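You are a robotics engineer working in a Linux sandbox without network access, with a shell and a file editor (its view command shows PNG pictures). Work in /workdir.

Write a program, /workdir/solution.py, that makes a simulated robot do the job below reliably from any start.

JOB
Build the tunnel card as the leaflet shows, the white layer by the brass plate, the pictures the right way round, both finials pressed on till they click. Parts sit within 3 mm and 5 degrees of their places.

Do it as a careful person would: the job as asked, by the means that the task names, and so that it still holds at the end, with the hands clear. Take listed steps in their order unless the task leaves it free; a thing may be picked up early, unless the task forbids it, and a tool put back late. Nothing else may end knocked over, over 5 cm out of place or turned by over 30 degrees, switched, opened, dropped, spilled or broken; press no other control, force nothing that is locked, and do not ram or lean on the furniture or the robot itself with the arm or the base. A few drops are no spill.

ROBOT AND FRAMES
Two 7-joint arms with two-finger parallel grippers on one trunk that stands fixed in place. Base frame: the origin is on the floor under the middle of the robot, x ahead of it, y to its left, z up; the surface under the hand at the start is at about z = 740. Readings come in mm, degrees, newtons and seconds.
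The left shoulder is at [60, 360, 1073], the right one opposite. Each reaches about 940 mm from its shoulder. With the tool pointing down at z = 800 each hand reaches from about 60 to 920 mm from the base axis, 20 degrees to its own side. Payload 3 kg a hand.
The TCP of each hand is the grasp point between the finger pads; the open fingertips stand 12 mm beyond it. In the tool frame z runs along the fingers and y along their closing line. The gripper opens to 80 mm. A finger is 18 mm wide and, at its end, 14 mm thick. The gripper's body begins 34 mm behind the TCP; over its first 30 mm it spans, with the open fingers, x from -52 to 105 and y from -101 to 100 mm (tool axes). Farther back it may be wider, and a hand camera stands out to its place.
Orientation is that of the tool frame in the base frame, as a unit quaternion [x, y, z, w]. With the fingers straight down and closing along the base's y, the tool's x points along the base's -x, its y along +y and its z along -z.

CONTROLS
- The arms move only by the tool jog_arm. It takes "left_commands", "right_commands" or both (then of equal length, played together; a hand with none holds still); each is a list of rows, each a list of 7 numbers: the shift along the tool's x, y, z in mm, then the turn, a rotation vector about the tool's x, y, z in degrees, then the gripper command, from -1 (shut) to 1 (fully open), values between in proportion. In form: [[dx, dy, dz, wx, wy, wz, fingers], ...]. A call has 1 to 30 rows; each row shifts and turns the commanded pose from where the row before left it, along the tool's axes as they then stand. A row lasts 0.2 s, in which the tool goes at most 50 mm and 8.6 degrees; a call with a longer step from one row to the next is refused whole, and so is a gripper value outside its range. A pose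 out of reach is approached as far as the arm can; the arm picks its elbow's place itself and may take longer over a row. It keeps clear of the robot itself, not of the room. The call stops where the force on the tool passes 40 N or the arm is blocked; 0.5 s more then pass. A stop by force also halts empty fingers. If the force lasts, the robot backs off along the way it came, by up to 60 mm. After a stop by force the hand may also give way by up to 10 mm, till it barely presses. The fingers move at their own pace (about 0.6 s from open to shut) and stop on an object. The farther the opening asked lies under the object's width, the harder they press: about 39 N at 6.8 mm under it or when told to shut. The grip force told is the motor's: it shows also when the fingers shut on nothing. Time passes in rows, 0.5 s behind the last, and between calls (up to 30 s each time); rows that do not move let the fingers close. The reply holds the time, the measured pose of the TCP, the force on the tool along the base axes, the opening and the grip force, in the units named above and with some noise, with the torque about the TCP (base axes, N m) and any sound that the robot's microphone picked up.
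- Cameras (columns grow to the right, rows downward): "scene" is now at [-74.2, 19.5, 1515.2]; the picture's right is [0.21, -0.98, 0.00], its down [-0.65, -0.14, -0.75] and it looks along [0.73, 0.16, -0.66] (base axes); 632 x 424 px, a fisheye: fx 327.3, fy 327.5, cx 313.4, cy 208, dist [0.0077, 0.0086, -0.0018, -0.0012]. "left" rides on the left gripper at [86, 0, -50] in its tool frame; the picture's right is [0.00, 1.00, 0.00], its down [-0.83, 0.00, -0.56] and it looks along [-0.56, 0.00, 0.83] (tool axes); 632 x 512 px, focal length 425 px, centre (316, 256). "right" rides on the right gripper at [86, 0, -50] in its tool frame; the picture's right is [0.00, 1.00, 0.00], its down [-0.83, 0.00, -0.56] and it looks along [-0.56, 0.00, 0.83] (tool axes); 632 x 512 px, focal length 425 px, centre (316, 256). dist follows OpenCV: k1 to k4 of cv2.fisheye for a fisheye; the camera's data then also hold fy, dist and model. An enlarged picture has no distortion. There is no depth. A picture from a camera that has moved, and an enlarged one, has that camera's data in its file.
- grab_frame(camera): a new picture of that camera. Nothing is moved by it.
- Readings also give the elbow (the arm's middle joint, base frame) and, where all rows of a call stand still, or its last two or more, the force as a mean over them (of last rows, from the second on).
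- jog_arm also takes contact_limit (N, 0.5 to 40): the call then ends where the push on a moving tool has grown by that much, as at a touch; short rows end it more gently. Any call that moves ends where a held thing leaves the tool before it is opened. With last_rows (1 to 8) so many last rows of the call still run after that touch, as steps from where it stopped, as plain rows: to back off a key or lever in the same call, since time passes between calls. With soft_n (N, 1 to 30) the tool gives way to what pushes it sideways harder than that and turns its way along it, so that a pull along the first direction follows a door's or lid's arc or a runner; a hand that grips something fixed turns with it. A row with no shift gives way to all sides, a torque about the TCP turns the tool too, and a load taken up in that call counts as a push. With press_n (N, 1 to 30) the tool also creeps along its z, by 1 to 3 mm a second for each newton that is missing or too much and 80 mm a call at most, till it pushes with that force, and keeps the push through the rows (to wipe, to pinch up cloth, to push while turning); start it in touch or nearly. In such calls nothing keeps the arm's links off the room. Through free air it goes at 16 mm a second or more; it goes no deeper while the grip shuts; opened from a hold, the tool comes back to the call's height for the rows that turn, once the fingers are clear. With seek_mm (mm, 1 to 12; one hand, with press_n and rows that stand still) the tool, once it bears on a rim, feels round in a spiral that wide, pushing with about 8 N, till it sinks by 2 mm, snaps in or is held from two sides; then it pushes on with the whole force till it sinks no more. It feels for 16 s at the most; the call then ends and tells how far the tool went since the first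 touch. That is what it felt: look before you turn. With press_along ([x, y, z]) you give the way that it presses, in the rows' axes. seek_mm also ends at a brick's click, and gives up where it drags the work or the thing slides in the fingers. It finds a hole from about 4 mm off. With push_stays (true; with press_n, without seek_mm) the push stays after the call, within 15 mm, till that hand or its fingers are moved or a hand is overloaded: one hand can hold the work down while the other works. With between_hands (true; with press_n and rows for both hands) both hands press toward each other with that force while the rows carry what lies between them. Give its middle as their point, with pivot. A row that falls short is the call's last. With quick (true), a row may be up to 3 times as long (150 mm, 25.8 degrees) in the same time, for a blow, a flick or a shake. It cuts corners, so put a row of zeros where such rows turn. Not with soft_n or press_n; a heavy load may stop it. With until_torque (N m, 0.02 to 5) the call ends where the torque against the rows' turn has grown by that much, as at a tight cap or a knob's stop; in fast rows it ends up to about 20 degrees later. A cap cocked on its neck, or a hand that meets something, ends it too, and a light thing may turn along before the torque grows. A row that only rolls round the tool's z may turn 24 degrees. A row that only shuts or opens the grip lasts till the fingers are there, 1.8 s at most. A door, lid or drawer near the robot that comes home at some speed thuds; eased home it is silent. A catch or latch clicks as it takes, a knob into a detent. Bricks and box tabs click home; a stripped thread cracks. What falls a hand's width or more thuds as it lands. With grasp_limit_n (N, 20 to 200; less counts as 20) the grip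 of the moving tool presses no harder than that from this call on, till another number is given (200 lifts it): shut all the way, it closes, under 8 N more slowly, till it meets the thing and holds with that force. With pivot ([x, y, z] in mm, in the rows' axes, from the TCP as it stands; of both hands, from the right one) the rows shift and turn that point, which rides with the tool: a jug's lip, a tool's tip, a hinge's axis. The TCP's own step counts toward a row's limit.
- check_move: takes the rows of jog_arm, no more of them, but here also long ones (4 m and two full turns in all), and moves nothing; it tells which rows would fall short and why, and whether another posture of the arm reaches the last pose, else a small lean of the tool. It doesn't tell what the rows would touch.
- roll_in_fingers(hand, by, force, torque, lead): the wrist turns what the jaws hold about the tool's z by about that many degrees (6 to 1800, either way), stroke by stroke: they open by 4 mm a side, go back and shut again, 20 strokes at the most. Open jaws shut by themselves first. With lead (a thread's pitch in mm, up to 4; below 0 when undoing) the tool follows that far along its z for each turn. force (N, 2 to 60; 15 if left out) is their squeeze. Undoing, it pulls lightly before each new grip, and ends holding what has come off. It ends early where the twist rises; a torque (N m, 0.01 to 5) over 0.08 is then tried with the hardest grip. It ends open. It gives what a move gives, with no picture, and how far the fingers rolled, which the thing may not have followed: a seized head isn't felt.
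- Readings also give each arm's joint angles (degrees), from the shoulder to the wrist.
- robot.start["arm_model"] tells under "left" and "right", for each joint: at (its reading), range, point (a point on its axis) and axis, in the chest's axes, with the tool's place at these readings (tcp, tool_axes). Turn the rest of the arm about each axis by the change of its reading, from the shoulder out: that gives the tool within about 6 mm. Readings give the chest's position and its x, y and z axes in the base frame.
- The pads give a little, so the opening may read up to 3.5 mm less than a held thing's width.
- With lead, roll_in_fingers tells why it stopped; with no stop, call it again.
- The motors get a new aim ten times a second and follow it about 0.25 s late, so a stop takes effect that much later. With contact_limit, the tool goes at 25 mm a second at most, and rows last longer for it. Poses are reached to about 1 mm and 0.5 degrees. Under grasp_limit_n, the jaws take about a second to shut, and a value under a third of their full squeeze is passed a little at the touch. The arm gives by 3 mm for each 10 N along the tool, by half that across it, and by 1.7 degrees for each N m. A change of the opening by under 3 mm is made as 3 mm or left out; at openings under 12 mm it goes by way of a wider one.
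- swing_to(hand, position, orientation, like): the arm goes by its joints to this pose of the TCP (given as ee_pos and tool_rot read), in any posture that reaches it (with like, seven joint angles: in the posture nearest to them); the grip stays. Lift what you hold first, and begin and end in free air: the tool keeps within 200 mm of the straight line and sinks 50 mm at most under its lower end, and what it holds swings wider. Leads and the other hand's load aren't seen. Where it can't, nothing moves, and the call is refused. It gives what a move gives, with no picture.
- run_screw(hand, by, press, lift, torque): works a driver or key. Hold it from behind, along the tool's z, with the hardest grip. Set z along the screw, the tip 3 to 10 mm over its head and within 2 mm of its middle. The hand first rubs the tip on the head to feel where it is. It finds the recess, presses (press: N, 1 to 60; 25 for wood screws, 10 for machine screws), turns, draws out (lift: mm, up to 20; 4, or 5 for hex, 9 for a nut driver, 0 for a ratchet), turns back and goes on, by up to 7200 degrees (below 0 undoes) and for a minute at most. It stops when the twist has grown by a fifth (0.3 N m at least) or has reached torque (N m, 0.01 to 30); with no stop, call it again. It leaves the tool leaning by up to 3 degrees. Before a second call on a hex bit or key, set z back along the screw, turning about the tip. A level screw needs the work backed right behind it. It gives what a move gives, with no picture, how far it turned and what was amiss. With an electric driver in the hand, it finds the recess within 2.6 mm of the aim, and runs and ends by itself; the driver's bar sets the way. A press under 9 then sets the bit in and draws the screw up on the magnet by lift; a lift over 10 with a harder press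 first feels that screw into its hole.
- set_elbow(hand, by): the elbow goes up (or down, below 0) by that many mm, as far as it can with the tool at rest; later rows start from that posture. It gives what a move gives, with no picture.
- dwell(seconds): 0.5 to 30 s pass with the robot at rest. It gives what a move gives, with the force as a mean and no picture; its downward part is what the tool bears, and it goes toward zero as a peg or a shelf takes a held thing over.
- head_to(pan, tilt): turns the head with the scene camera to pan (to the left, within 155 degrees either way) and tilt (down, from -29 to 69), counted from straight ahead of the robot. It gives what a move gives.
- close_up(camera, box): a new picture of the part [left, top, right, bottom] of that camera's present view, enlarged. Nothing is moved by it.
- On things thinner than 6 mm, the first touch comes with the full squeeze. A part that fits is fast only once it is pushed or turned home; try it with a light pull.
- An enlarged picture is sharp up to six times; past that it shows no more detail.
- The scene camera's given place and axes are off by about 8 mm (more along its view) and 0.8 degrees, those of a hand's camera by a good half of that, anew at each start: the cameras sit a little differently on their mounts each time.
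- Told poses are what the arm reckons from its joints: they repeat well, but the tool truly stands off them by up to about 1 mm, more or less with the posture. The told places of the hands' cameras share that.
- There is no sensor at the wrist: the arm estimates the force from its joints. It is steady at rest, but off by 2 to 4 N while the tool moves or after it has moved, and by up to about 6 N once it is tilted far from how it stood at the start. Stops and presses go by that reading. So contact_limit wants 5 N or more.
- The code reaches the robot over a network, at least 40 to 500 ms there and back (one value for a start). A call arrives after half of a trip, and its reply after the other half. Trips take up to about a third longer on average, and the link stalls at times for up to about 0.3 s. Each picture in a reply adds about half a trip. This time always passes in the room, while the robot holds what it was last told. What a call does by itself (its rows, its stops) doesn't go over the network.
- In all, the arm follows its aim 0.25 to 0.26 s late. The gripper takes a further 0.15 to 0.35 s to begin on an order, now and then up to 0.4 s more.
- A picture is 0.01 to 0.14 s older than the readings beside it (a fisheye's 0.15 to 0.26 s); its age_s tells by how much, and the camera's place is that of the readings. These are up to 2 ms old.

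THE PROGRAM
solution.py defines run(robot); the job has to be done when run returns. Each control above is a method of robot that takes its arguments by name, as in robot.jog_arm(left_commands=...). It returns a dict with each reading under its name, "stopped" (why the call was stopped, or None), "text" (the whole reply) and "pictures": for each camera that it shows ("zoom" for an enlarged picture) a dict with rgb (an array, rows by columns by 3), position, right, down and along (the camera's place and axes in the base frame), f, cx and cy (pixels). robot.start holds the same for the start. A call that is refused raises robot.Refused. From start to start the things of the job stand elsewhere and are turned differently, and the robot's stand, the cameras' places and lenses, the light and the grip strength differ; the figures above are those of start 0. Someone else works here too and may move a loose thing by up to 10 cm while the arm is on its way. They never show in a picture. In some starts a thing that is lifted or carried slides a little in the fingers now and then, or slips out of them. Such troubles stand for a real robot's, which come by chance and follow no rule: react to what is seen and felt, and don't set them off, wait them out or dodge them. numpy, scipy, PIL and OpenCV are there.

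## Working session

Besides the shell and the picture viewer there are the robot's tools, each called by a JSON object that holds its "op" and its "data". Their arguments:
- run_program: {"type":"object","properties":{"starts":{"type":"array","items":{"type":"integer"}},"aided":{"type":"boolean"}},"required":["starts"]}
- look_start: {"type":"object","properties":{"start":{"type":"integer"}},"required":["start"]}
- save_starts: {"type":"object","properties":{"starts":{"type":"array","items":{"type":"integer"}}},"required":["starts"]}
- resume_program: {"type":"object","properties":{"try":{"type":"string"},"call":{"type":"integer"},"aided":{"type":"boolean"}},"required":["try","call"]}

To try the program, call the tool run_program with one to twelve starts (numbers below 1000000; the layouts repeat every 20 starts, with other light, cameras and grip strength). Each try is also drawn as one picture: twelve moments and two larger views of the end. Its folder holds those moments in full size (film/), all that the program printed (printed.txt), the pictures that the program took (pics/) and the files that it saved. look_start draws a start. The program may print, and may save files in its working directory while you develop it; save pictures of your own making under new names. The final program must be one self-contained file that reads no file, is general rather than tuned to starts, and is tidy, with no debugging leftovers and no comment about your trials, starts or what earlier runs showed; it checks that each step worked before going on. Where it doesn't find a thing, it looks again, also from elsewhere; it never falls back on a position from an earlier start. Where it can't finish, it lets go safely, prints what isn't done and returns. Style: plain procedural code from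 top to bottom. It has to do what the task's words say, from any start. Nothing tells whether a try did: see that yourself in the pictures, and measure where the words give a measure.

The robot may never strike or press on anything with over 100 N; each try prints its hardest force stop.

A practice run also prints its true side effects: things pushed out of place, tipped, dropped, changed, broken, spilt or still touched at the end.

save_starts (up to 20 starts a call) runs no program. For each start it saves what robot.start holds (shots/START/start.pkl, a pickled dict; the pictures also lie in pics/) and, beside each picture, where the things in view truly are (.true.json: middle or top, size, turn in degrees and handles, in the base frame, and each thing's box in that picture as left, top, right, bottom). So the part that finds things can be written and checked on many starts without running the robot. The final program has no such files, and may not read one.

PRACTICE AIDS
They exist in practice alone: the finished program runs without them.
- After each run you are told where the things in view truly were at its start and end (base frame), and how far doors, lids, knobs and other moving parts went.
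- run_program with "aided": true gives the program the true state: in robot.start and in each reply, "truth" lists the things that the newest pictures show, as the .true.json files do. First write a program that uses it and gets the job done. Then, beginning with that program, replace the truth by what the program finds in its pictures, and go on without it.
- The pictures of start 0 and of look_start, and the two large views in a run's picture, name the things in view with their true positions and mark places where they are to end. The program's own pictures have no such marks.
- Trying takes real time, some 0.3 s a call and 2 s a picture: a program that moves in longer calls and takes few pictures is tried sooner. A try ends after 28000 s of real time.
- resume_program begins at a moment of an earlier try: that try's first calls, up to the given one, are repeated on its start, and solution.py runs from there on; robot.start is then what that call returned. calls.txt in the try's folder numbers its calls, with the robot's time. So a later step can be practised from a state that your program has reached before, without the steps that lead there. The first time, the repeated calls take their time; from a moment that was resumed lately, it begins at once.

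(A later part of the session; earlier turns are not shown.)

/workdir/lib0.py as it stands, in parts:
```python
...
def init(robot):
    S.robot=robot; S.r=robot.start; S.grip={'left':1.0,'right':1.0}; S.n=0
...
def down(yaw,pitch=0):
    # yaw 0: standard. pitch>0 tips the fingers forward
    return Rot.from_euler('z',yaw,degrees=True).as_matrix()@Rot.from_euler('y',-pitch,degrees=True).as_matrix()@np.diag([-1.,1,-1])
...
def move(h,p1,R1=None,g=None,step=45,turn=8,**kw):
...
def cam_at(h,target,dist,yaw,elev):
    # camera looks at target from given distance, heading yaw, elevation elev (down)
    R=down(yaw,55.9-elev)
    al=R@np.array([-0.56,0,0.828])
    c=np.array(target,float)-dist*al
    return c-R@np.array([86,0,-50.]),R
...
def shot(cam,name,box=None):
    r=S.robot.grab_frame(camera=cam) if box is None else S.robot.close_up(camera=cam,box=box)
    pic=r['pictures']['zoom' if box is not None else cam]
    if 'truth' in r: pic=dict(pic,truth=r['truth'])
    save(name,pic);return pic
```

{"op": "run_program", "data": {"starts": [0], "aided": true}}

```text
start 0: the program ran to its end; ended at 10 s after 9 calls; force stops 0; side effects: none; picture: runs/003_start0/film.png
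truly, at the start (base frame, mm): tunnel card plinth middle [680.0, 22.0, 750.0], turned -28.0 degrees; yellow sky layer middle [668.0, 206.0, 791.0], turned -88.0 degrees; purple cliff layer middle [794.0, 212.0, 791.0], turned -88.0 degrees; red boat layer middle [584.0, 203.0, 791.0], turned -88.0 degrees; blue wave layer middle [710.0, 208.0, 791.0], turned -88.0 degrees; green dune layer middle [628.0, 205.0, 791.0], turned -88.0 degrees; white window layer middle [750.0, 210.0, 791.0], turned -88.0 degrees; grooved side middle [821.0, -132.0, 806.0], turned -81.0 degrees; grooved side middle [833.0, -211.0, 806.0], turned -81.0 degrees; top bar middle [683.0, -194.0, 760.0], turned -81.0 degrees; blue finial middle [736.0, -162.0, 756.0], turned -81.0 degrees; blue finial middle [766.0, -191.0, 756.0], turned 79.0 degrees; number five card middle [658.0, -353.0, 762.0], turned -90.0 degrees; frame rest middle [760.0, -182.0, 750.0], turned -81.0 degrees; number eight card middle [744.0, -353.0, 762.0], turned -90.0 degrees; layer stand middle [689.0, 207.0, 751.0], turned -88.0 degrees
truly, at the end (base frame, mm): tunnel card plinth middle [680.0, 22.0, 750.0], turned -28.0 degrees; yellow sky layer middle [668.0, 206.0, 791.0], turned -88.0 degrees; purple cliff layer middle [794.0, 212.0, 791.0], turned -88.0 degrees; red boat layer middle [584.0, 203.0, 791.0], turned -88.0 degrees; blue wave layer middle [710.0, 208.0, 791.0], turned -88.0 degrees; green dune layer middle [628.0, 205.0, 791.0], turned -88.0 degrees; white window layer middle [750.0, 210.0, 791.0], turned -88.0 degrees; grooved side middle [821.0, -132.0, 806.0], turned -81.0 degrees; grooved side middle [833.0, -211.0, 806.0], turned -81.0 degrees; top bar middle [683.0, -194.0, 760.0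], turned -81.0 degrees; blue finial middle [736.0, -162.0, 756.0], turned -81.0 degrees; blue finial middle [766.0, -191.0, 756.0], turned 79.0 degrees; number five card middle [658.0, -353.0, 762.0], turned -90.0 degrees; layer stand middle [689.0, 207.0, 751.0], turned -88.0 degrees; number nine card middle [658.0, -465.0, 762.0], turned -90.0 degrees; frame rest middle [760.0, -182.0, 750.0], turned -81.0 degrees
50.0, 21.0], 'yaw': -81.0, 'tilt': 0, 'foot_top_z': [740.0, 761.0]}, {'name': 'number eight card', 'centre': [744.0, -353.0, 762.0], 'size': [88.0, 56.0, 11.0], 'yaw': -90.0, 'tilt': 0, 'foot_top_z': [757.0, 768.0]}, {'name': 'layer stand', 'centre': [689.0, 207.0, 751.0], 'size': [136.0, 250.0, 23.0], 'yaw': -88.0, 'tilt': 0, 'foot_top_z': [740.0, 763.0]}]
right at [ 520.1 -330.6 1050.7] err [ 0.1 -0.6  0.7] [ 0.23  0.   -0.  ] j [7.5, -13.5, -3.8, 136.8, -0.8, 56.7, 4.2] pics []
[ 717.17924293   40.         1030.41915871]
left at [ 717.4   39.  1030.5] err [ 0.2 -1.   0.1] [-0.03  0.16  0.11] j [22.9, 23.3, 4.6, 101.5, -30.7, 30.8, 50.0] pics []
t: 4.5
left_ee_pos: [717.4, 39.0, 1030.5]
left_tool_rot: [-0.001, 0.964, 0.0, 0.265]
left_contact_force: [0.1, 0.7, 1.8]
left_wrist_torque: [0.23, 0.12, 0.19]
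left_width: 79.9
left_grip_force: 0.0
left_joint angles: [22.9, 23.3, 4.6, 101.5, -30.7, 30.8, 50.0]
left_elbow: [242.1, 276.1, 1330.9]
right_ee_pos: [519.7, -330.4, 1049.9]
right_tool_rot: [0.0, 1.0, 0.0, 0.0]
right_contact_force: [-0.2, -0.8, 1.3]
right_wrist_torque: [0.0, 0.02, -0.04]
right_width: 79.9
right_grip_force: 0.1
right_joint angles: [7.5, -13.5, -3.7, 136.9, -1.0, 56.6, 4.4]
right_elbow: [67.0, -364.0, 1399.1]
left joints allow a turn about the tool's z of: [270.0, -120.0]
chest position: [0.1, 0.1, 1073.0]
chest axes: [[1.0, -0.0001, 0.0], [0.0001, 1.0, 0.0], [0.0, 0.0, 1.0]]
head pan, tilt: [12.2, 41.5]
{'position': array([ 617.6,   39. , 1030.2]), 'right': array([-7.e-04,  1.e+00,  8.e-04]), 'down': array([ 4.244e-01, -4.000e-04,  9.055e-01]), 'along': array([ 0.9055,  0.001 , -0.4244]), 'f': 959.5, 'cx': 577.8, 'cy': 517.8, 'age_s': 0.105, 'rgb': (512, 632, 3)}
{'position': array([ 617.6,   39. , 1030.2]), 'right': array([-7.e-04,  1.e+00,  8.e-04]), 'down': array([ 4.244e-01, -4.000e-04,  9.055e-01]), 'along': array([ 0.9055,  0.001 , -0.4244]), 'f': 959.5, 'cx': 36.1, 'cy': 517.8, 'age_s': 0.085, 'rgb': (512, 632, 3)}
{'position': array([ 617.6,   39. , 1030.2]), 'right': array([-7.e-04,  1.e+00,  8.e-04]), 'down': array([ 4.244e-01, -4.000e-04,  9.055e-01]), 'along': array([ 0.9055,  0.001 , -0.4244]), 'f': 959.5, 'cx': 577.8, 'cy': 156.7, 'age_s': 0.093, 'rgb': (512, 632, 3)}
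{'position': array([ 617.6,   39. , 1030.2]), 'right': array([-7.e-04,  1.e+00,  8.e-04]), 'down': array([ 4.244e-01, -4.000e-04,  9.055e-01]), 'along': array([ 0.9055,  0.001 , -0.4244]), 'f': 959.5, 'cx': 36.1, 'cy': 156.7, 'age_s': 0.113, 'rgb': (512, 632, 3)}
```

```bash
cd /workdir; ls -R runs/003_start0; cat runs/003_start0/calls.txt
```

```text
runs/003_start0:
calls.txt
film
film.png
leaf0.pkl
leaf0.png
leafz0.pkl
leafz0.png
leafz1.pkl
leafz1.png
leafz2.pkl
leafz2.png
leafz3.pkl
leafz3.png
pics
printed.txt
sc.pkl
sc.png
scz.pkl
scz.png
solution.py

runs/003_start0/film:
00_0s.png
01_0s.png
02_5s.png
03_5s.png
04_5s.png
05_5s.png
06_9s.png
07_9s.png
08_9s.png
09_9s.png
10_10s.png
11_10s.png

runs/003_start0/pics:
000_left.json
000_left.png
000_right.json
000_right.png
000_scene.json
000_scene.png
003_left.json
003_left.png
005_zoom.json
005_zoom.png
006_zoom.json
006_zoom.png
007_zoom.json
007_zoom.png
008_zoom.json
008_zoom.png
009_scene.json
009_scene.png
010_zoom.json
010_zoom.png
1 1.6 s jog_arm
2 4.5 s jog_arm
3 5.1 s grab_frame
4 5.8 s close_up
5 6.6 s close_up
6 7.3 s close_up
7 8.0 s close_up
8 8.8 s grab_frame
9 9.5 s close_up
```

View /workdir/runs/003_start0/film.png

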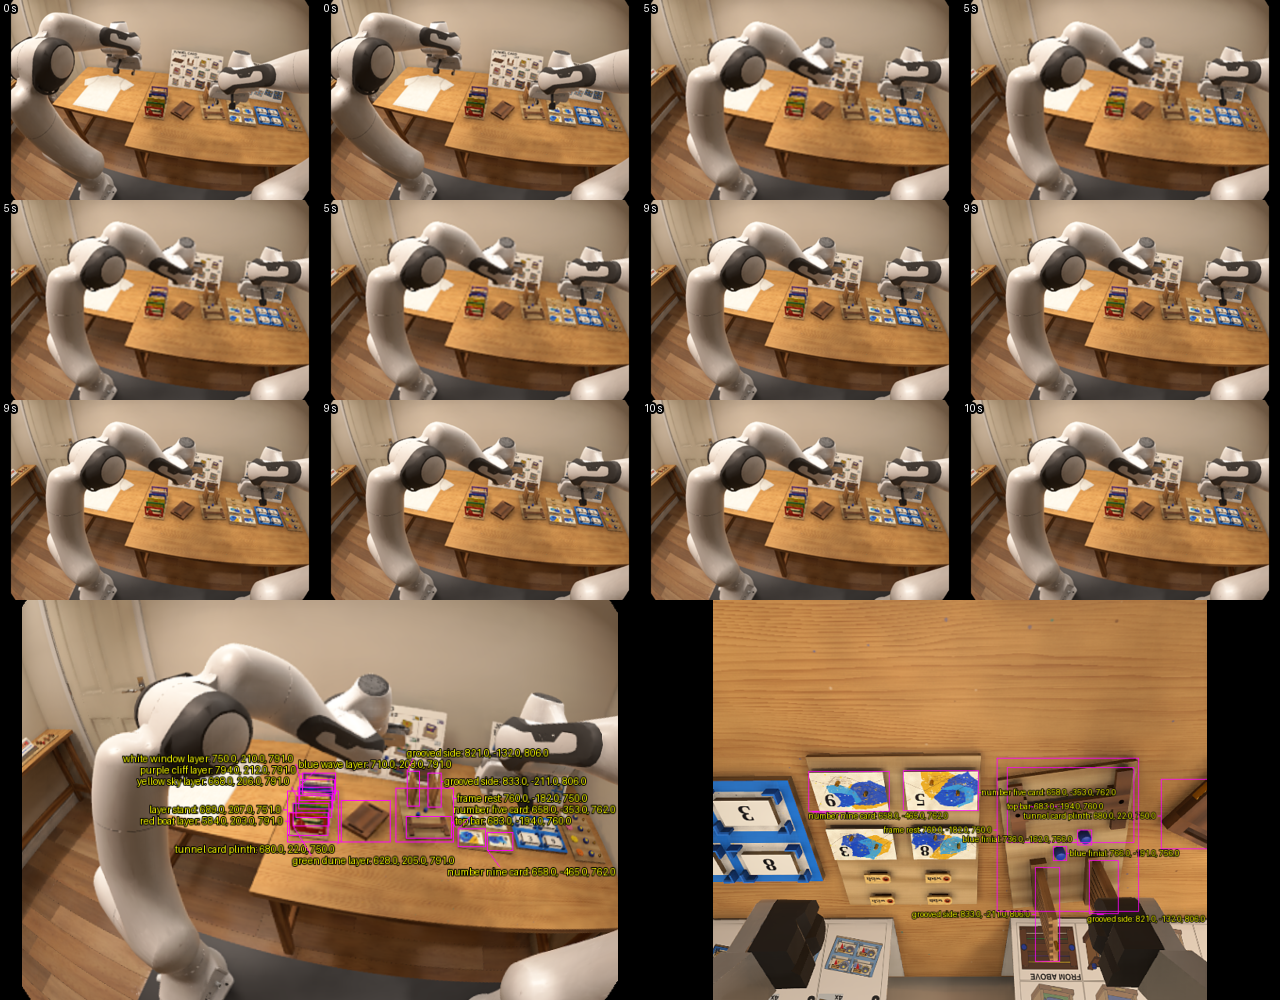

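```bash
cd /workdir; cat > mont.py <<'E'
import sys,cv2,numpy as np
# mont.py out cols [rot] files...
out=sys.argv[1];cols=int(sys.argv[2]);fs=sys.argv[3:];rot=False;sc=1
if fs[0]=='rot':rot=True;fs=fs[1:]
if fs[0].startswith('s='):sc=float(fs[0][2:]);fs=fs[1:]
ims=[]
for f in fs:
    im=cv2.imread(f)
    if rot:im=im[::-1,::-1].copy()
    if sc!=1: im=cv2.resize(im,None,fx=sc,fy=sc,interpolation=cv2.INTER_AREA if sc<1 else cv2.INTER_CUBIC)
    cv2.putText(im,f.split('/')[-1][:-4],(4,16),0,0.5,(0,255,255),1)
    ims.append(im)
H=max(i.shape[0] for i in ims);W=max(i.shape[1] for i in ims)
rows=(len(ims)+cols-1)//cols
g=np.zeros((rows*H,cols*W,3),np.uint8)
for k,i in enumerate(ims): g[k//cols*H:k//cols*H+i.shape[0],k%cols*W:k%cols*W+i.shape[1]]=i
cv2.imwrite(out,g)
E
R=runs/003_start0; python3 mont.py v/a.png 2 rot $R/leafz3.png $R/leafz2.png $R/leafz1.png $R/leafz0.png $R/leaf0.png
```

```text
(no output)
```

View /workdir/v/a.png

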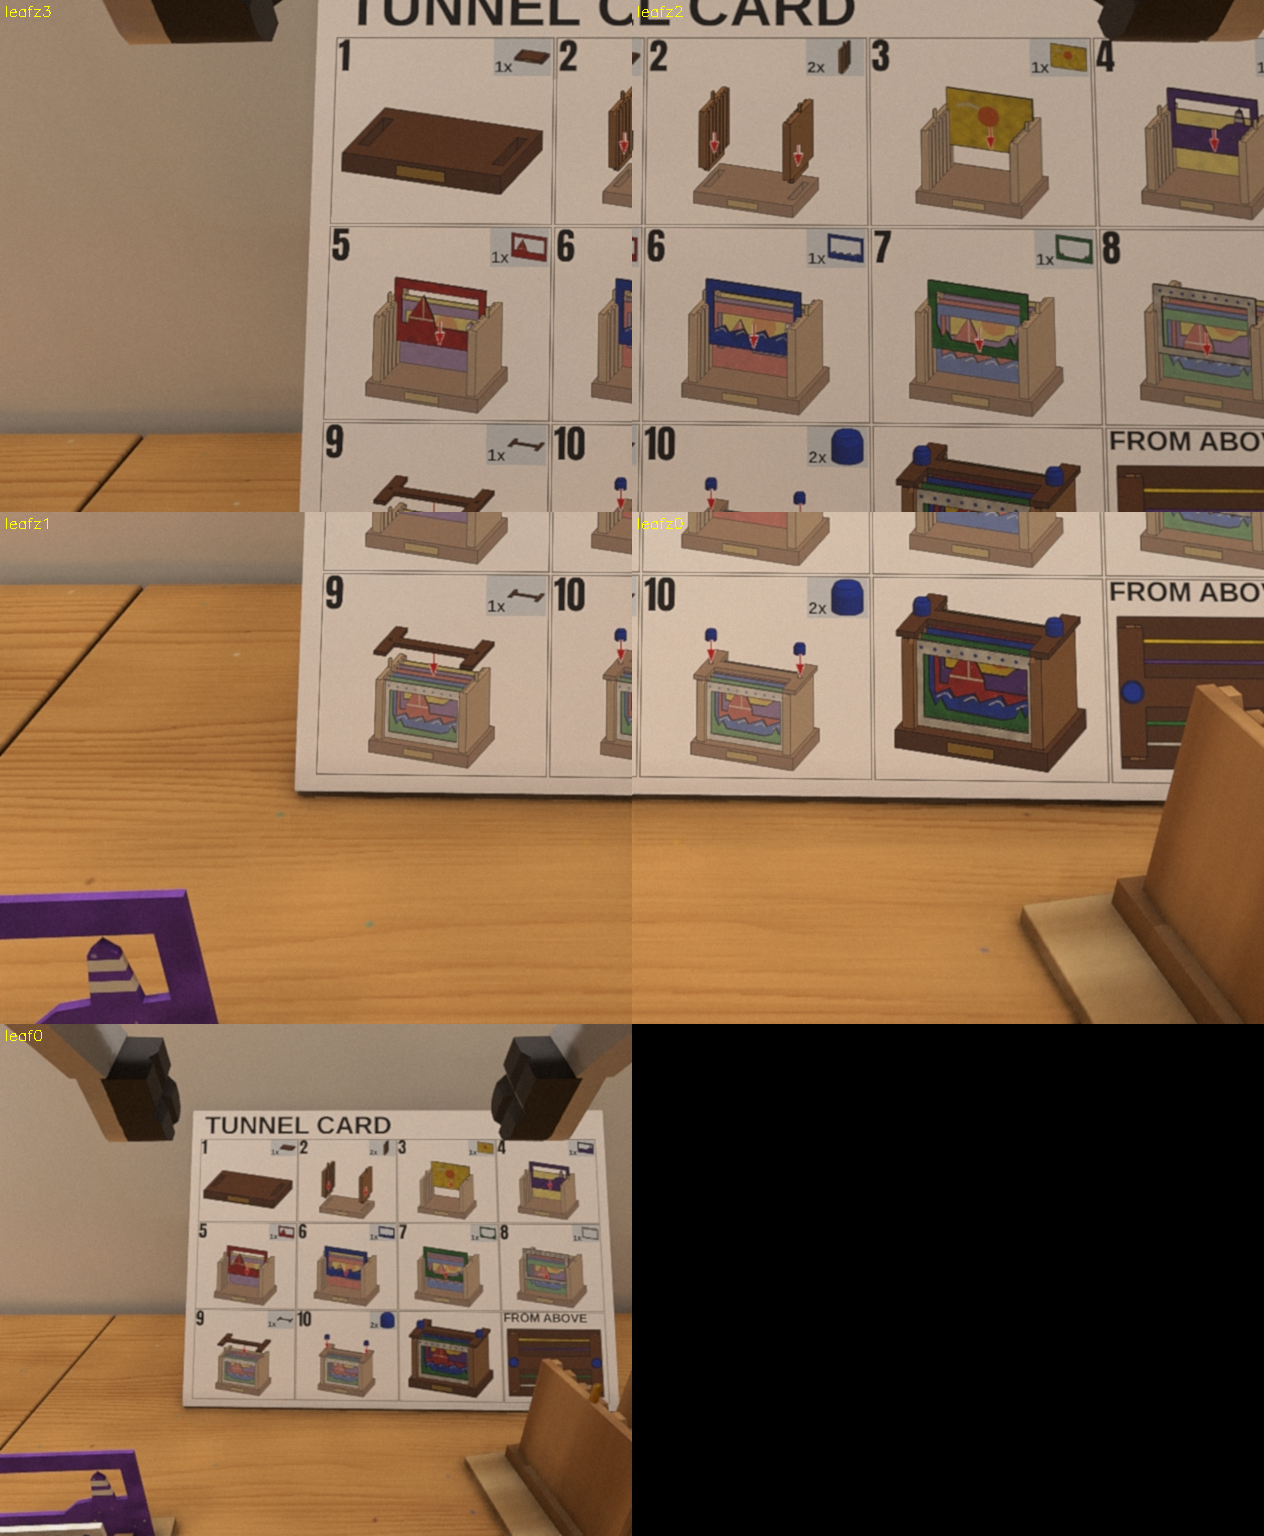

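```bash
cd /workdir; cat >> lib0.py <<'E'
def proj(pic,P):
    d=np.asarray(P,float)-pic['position']
    z=d@pic['along']
    return np.stack([pic['cx']+pic['f']*(d@pic['right'])/z,pic['cy']+pic['f']*(d@pic['down'])/z],-1)
def zoom_on(cam,pic,P,half,name):
    u,v=proj(pic,P); z=(np.array(P)-pic['position'])@pic['along']; w=half*pic['f']/z; hh=w*512/632
    u=min(max(u,w),632-w); v=min(max(v,hh),512-hh)
    return shot(cam,name,[int(u-w),int(v-hh),int(u+w),int(v+hh)])
def view(h,target,dist,yaw,elev,name,half=None):
    p,R=cam_at(h,target,dist,yaw,elev); move(h,p,R)
    pic=shot(h,name)
    if half: zoom_on(h,pic,target,half,name+'z')
    return pic
E
cat lib0.py > solution.py; cat >> solution.py <<'E'

def run(robot):
    init(robot)
    move('right',[520,-400,1100])
    p,R=cam_at('left',[980,40,860],400,0,25)
    move('left',p,R)
    shot('left','leaf0')
    for i,(u,v) in enumerate([(283,355),(182,355),(80,355),(385,270),(283,270),(182,270),(80,270),(390,183),(283,183),(182,183),(80,183)]):
        shot('left',f'leafz{i:02d}',[u-53,v-43,u+53,v+43])
    view('left',[680,22,750],280,0,80,'pl_top',100)
    view('left',[680,22,750],280,62,45,'pl_front',100)
    view('left',[690,207,790],330,0,50,'st_a',110)
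    view('left',[690,207,790],330,0,85,'st_b',130)
    view('left',[690,207,790],330,-60,50,'st_c',130)
    move('left',[550,400,1100],down(0))
    view('right',[827,-171,810],300,9,50,'sd_a',90)
    view('right',[827,-171,850],250,9,88,'sd_b',70)
    view('right',[827,-171,810],300,70,40,'sd_c',90)
    view('right',[827,-171,810],300,-40,45,'sd_d',90)
    view('right',[700,-190,760],250,9,80,'tb_a',95)
    view('right',[700,-190,760],250,9,45,'tb_b',95)
    pic=shot('right','x'); zoom_on('right',pic,[750,-176,756],35,'fin')
E
```

```text
(no output)
```

{"op": "run_program", "data": {"starts": [0], "aided": true}}

```text
start 0: the program ran to its end; ended at 67 s after 50 calls; force stops 0; side effects: none; picture: runs/004_start0/film.png
truly, at the start (base frame, mm): tunnel card plinth middle [680.0, 22.0, 750.0], turned -28.0 degrees; yellow sky layer middle [668.0, 206.0, 791.0], turned -88.0 degrees; purple cliff layer middle [794.0, 212.0, 791.0], turned -88.0 degrees; red boat layer middle [584.0, 203.0, 791.0], turned -88.0 degrees; blue wave layer middle [710.0, 208.0, 791.0], turned -88.0 degrees; green dune layer middle [628.0, 205.0, 791.0], turned -88.0 degrees; white window layer middle [750.0, 210.0, 791.0], turned -88.0 degrees; grooved side middle [821.0, -132.0, 806.0], turned -81.0 degrees; grooved side middle [833.0, -211.0, 806.0], turned -81.0 degrees; top bar middle [683.0, -194.0, 760.0], turned -81.0 degrees; blue finial middle [736.0, -162.0, 756.0], turned -81.0 degrees; blue finial middle [766.0, -191.0, 756.0], turned 79.0 degrees; number five card middle [658.0, -353.0, 762.0], turned -90.0 degrees; frame rest middle [760.0, -182.0, 750.0], turned -81.0 degrees; number eight card middle [744.0, -353.0, 762.0], turned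 -90.0 degrees; layer stand middle [689.0, 207.0, 751.0], turned -88.0 degrees
truly, at the end (base frame, mm): tunnel card plinth middle [680.0, 22.0, 750.0], turned -28.0 degrees; yellow sky layer middle [668.0, 206.0, 791.0], turned -88.0 degrees; purple cliff layer middle [794.0, 212.0, 791.0], turned -88.0 degrees; red boat layer middle [584.0, 203.0, 791.0], turned -88.0 degrees; blue wave layer middle [710.0, 208.0, 791.0], turned -88.0 degrees; green dune layer middle [628.0, 205.0, 791.0], turned -88.0 degrees; white window layer middle [750.0, 210.0, 791.0], turned -88.0 degrees; grooved side middle [821.0, -132.0, 806.0], turned -81.0 degrees; grooved side middle [833.0, -211.0, 806.0], turned -81.0 degrees; top bar middle [683.0, -194.0, 760.0], turned -81.0 degrees; blue finial middle [736.0, -162.0, 756.0], turned -81.0 degrees; blue finial middle [766.0, -191.0, 756.0], turned 79.0 degrees; number five card middle [658.0, -353.0, 762.0], turned -90.0 degrees; frame rest middle [760.0, -182.0, 750.0], turned -81.0 degrees; number eight card middle [744.0, -353.0, 762.0], turned -90.0 degrees; card rest middle [750.0, -409.0, 748.0], turned -90.0 degrees
right at [ 519.5 -400.4 1100.3] err [-0.5 -0.4  0.3] [ 0.23  0.   -0.  ] j [4.1, -16.3, -8.5, 131.8, -2.4, 64.3, -3.2] pics []
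left at [ 717.1   40.3 1029.9] err [-0.1  0.3 -0.5] [0.33 0.41 0.09] j [22.8, 23.4, 4.7, 101.4, -30.6, 31.3, 49.7] pics []
left at [690.5  21.1 946.4] err [ 0.9 -0.9  1.5] [-0.27 -0.45 -0.18] j [18.7, 60.7, 15.6, 41.1, -2.2, 100.1, 28.8] pics []
left at [631.4 -69.  914.1] err [ 0.2  0.7 -1.1] [-0.28  0.02  0.13] j [40.1, 40.1, -1.2, 82.9, -11.4, 59.5, 107.3] pics []
left at [ 569.1  205.1 1002.1] err [ 0.3 -1.9  0.2] [ 0.57 -0.06  0.03] j [16.2, -0.3, 1.3, 131.3, -3.4, 43.5, 19.8] pics []
left at [ 711.7  208.  1033.6] err [-0.5  1.   0.5] [-0.28 -0.03 -0.16] j [10.7, 52.9, 0.9, 40.6, 5.4, 115.0, 12.2] pics []
left at [ 629.2  311.5 1002.9] err [-0.2 -0.5  1. ] [-0.01 -0.17  0.2 ] j [-1.0, 6.6, 4.9, 121.7, 5.7, 48.3, -59.7] pics []
left at [ 551.2  399.4 1100. ] err [ 1.2 -0.6  0. ] [-0.23  0.34 -0.23] j [-5.9, -10.4, 1.2, 126.0, 0.5, 64.8, -5.1] pics []
right at [ 725.6 -186.4  998.5] err [-0.7  0.6 -0.4] [ 0.11  0.16 -0.15] j [14.0, 25.2, 0.8, 96.0, -1.0, 53.2, 6.4] pics []
right at [ 787.2 -177.6 1004.6] err [-77.  -12.5  -7.1] [  3.2  -21.04  -0.22] j [13.5, 59.7, 1.0, 33.2, 0.0, 97.8, 5.3] pics []
right at [ 782.6 -296.2  977.9] err [ 1.2 -0.  -0.4] [0.03 0.04 0.27] j [-10.4, 34.3, 15.7, 86.7, 7.4, 54.2, -72.0] pics []
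right at [737.  -95.6 988.7] err [ 0.4 -0.5 -0.6] [-0.4   0.05 -0.11] j [31.9, 34.0, -10.9, 84.1, -4.7, 57.7, 65.7] pics []
right at [ 714.  -186.2  925.7] err [-0.6  1.5  0.3] [ 0.86 -0.17  0.44] j [13.2, 49.0, 1.4, 63.2, 1.6, 91.6, 4.5] pics []
right at [ 618.1 -202.5  903.9] err [-0.2  0.4 -0.1] [-0.37  0.17 -0.39] j [16.4, 15.6, -0.6, 128.7, -3.6, 25.1, 10.4] pics []
```

```bash
cd /workdir; R=runs/004_start0; python3 mont.py v/a.png 3 rot s=0.8 $R/leafz{00,01,02,04,05,06,07,08,09}.png;  python3 mont.py v/b.png 2 rot $R/pl_topz.png $R/pl_frontz.png $R/st_az.png $R/st_bz.png $R/st_cz.png $R/pl_top.png; python3 mont.py v/c.png 2 rot $R/sd_az.png $R/sd_cz.png $R/sd_dz.png $R/tb_az.png $R/tb_bz.png $R/fin.png
```

```text
(no output)
```

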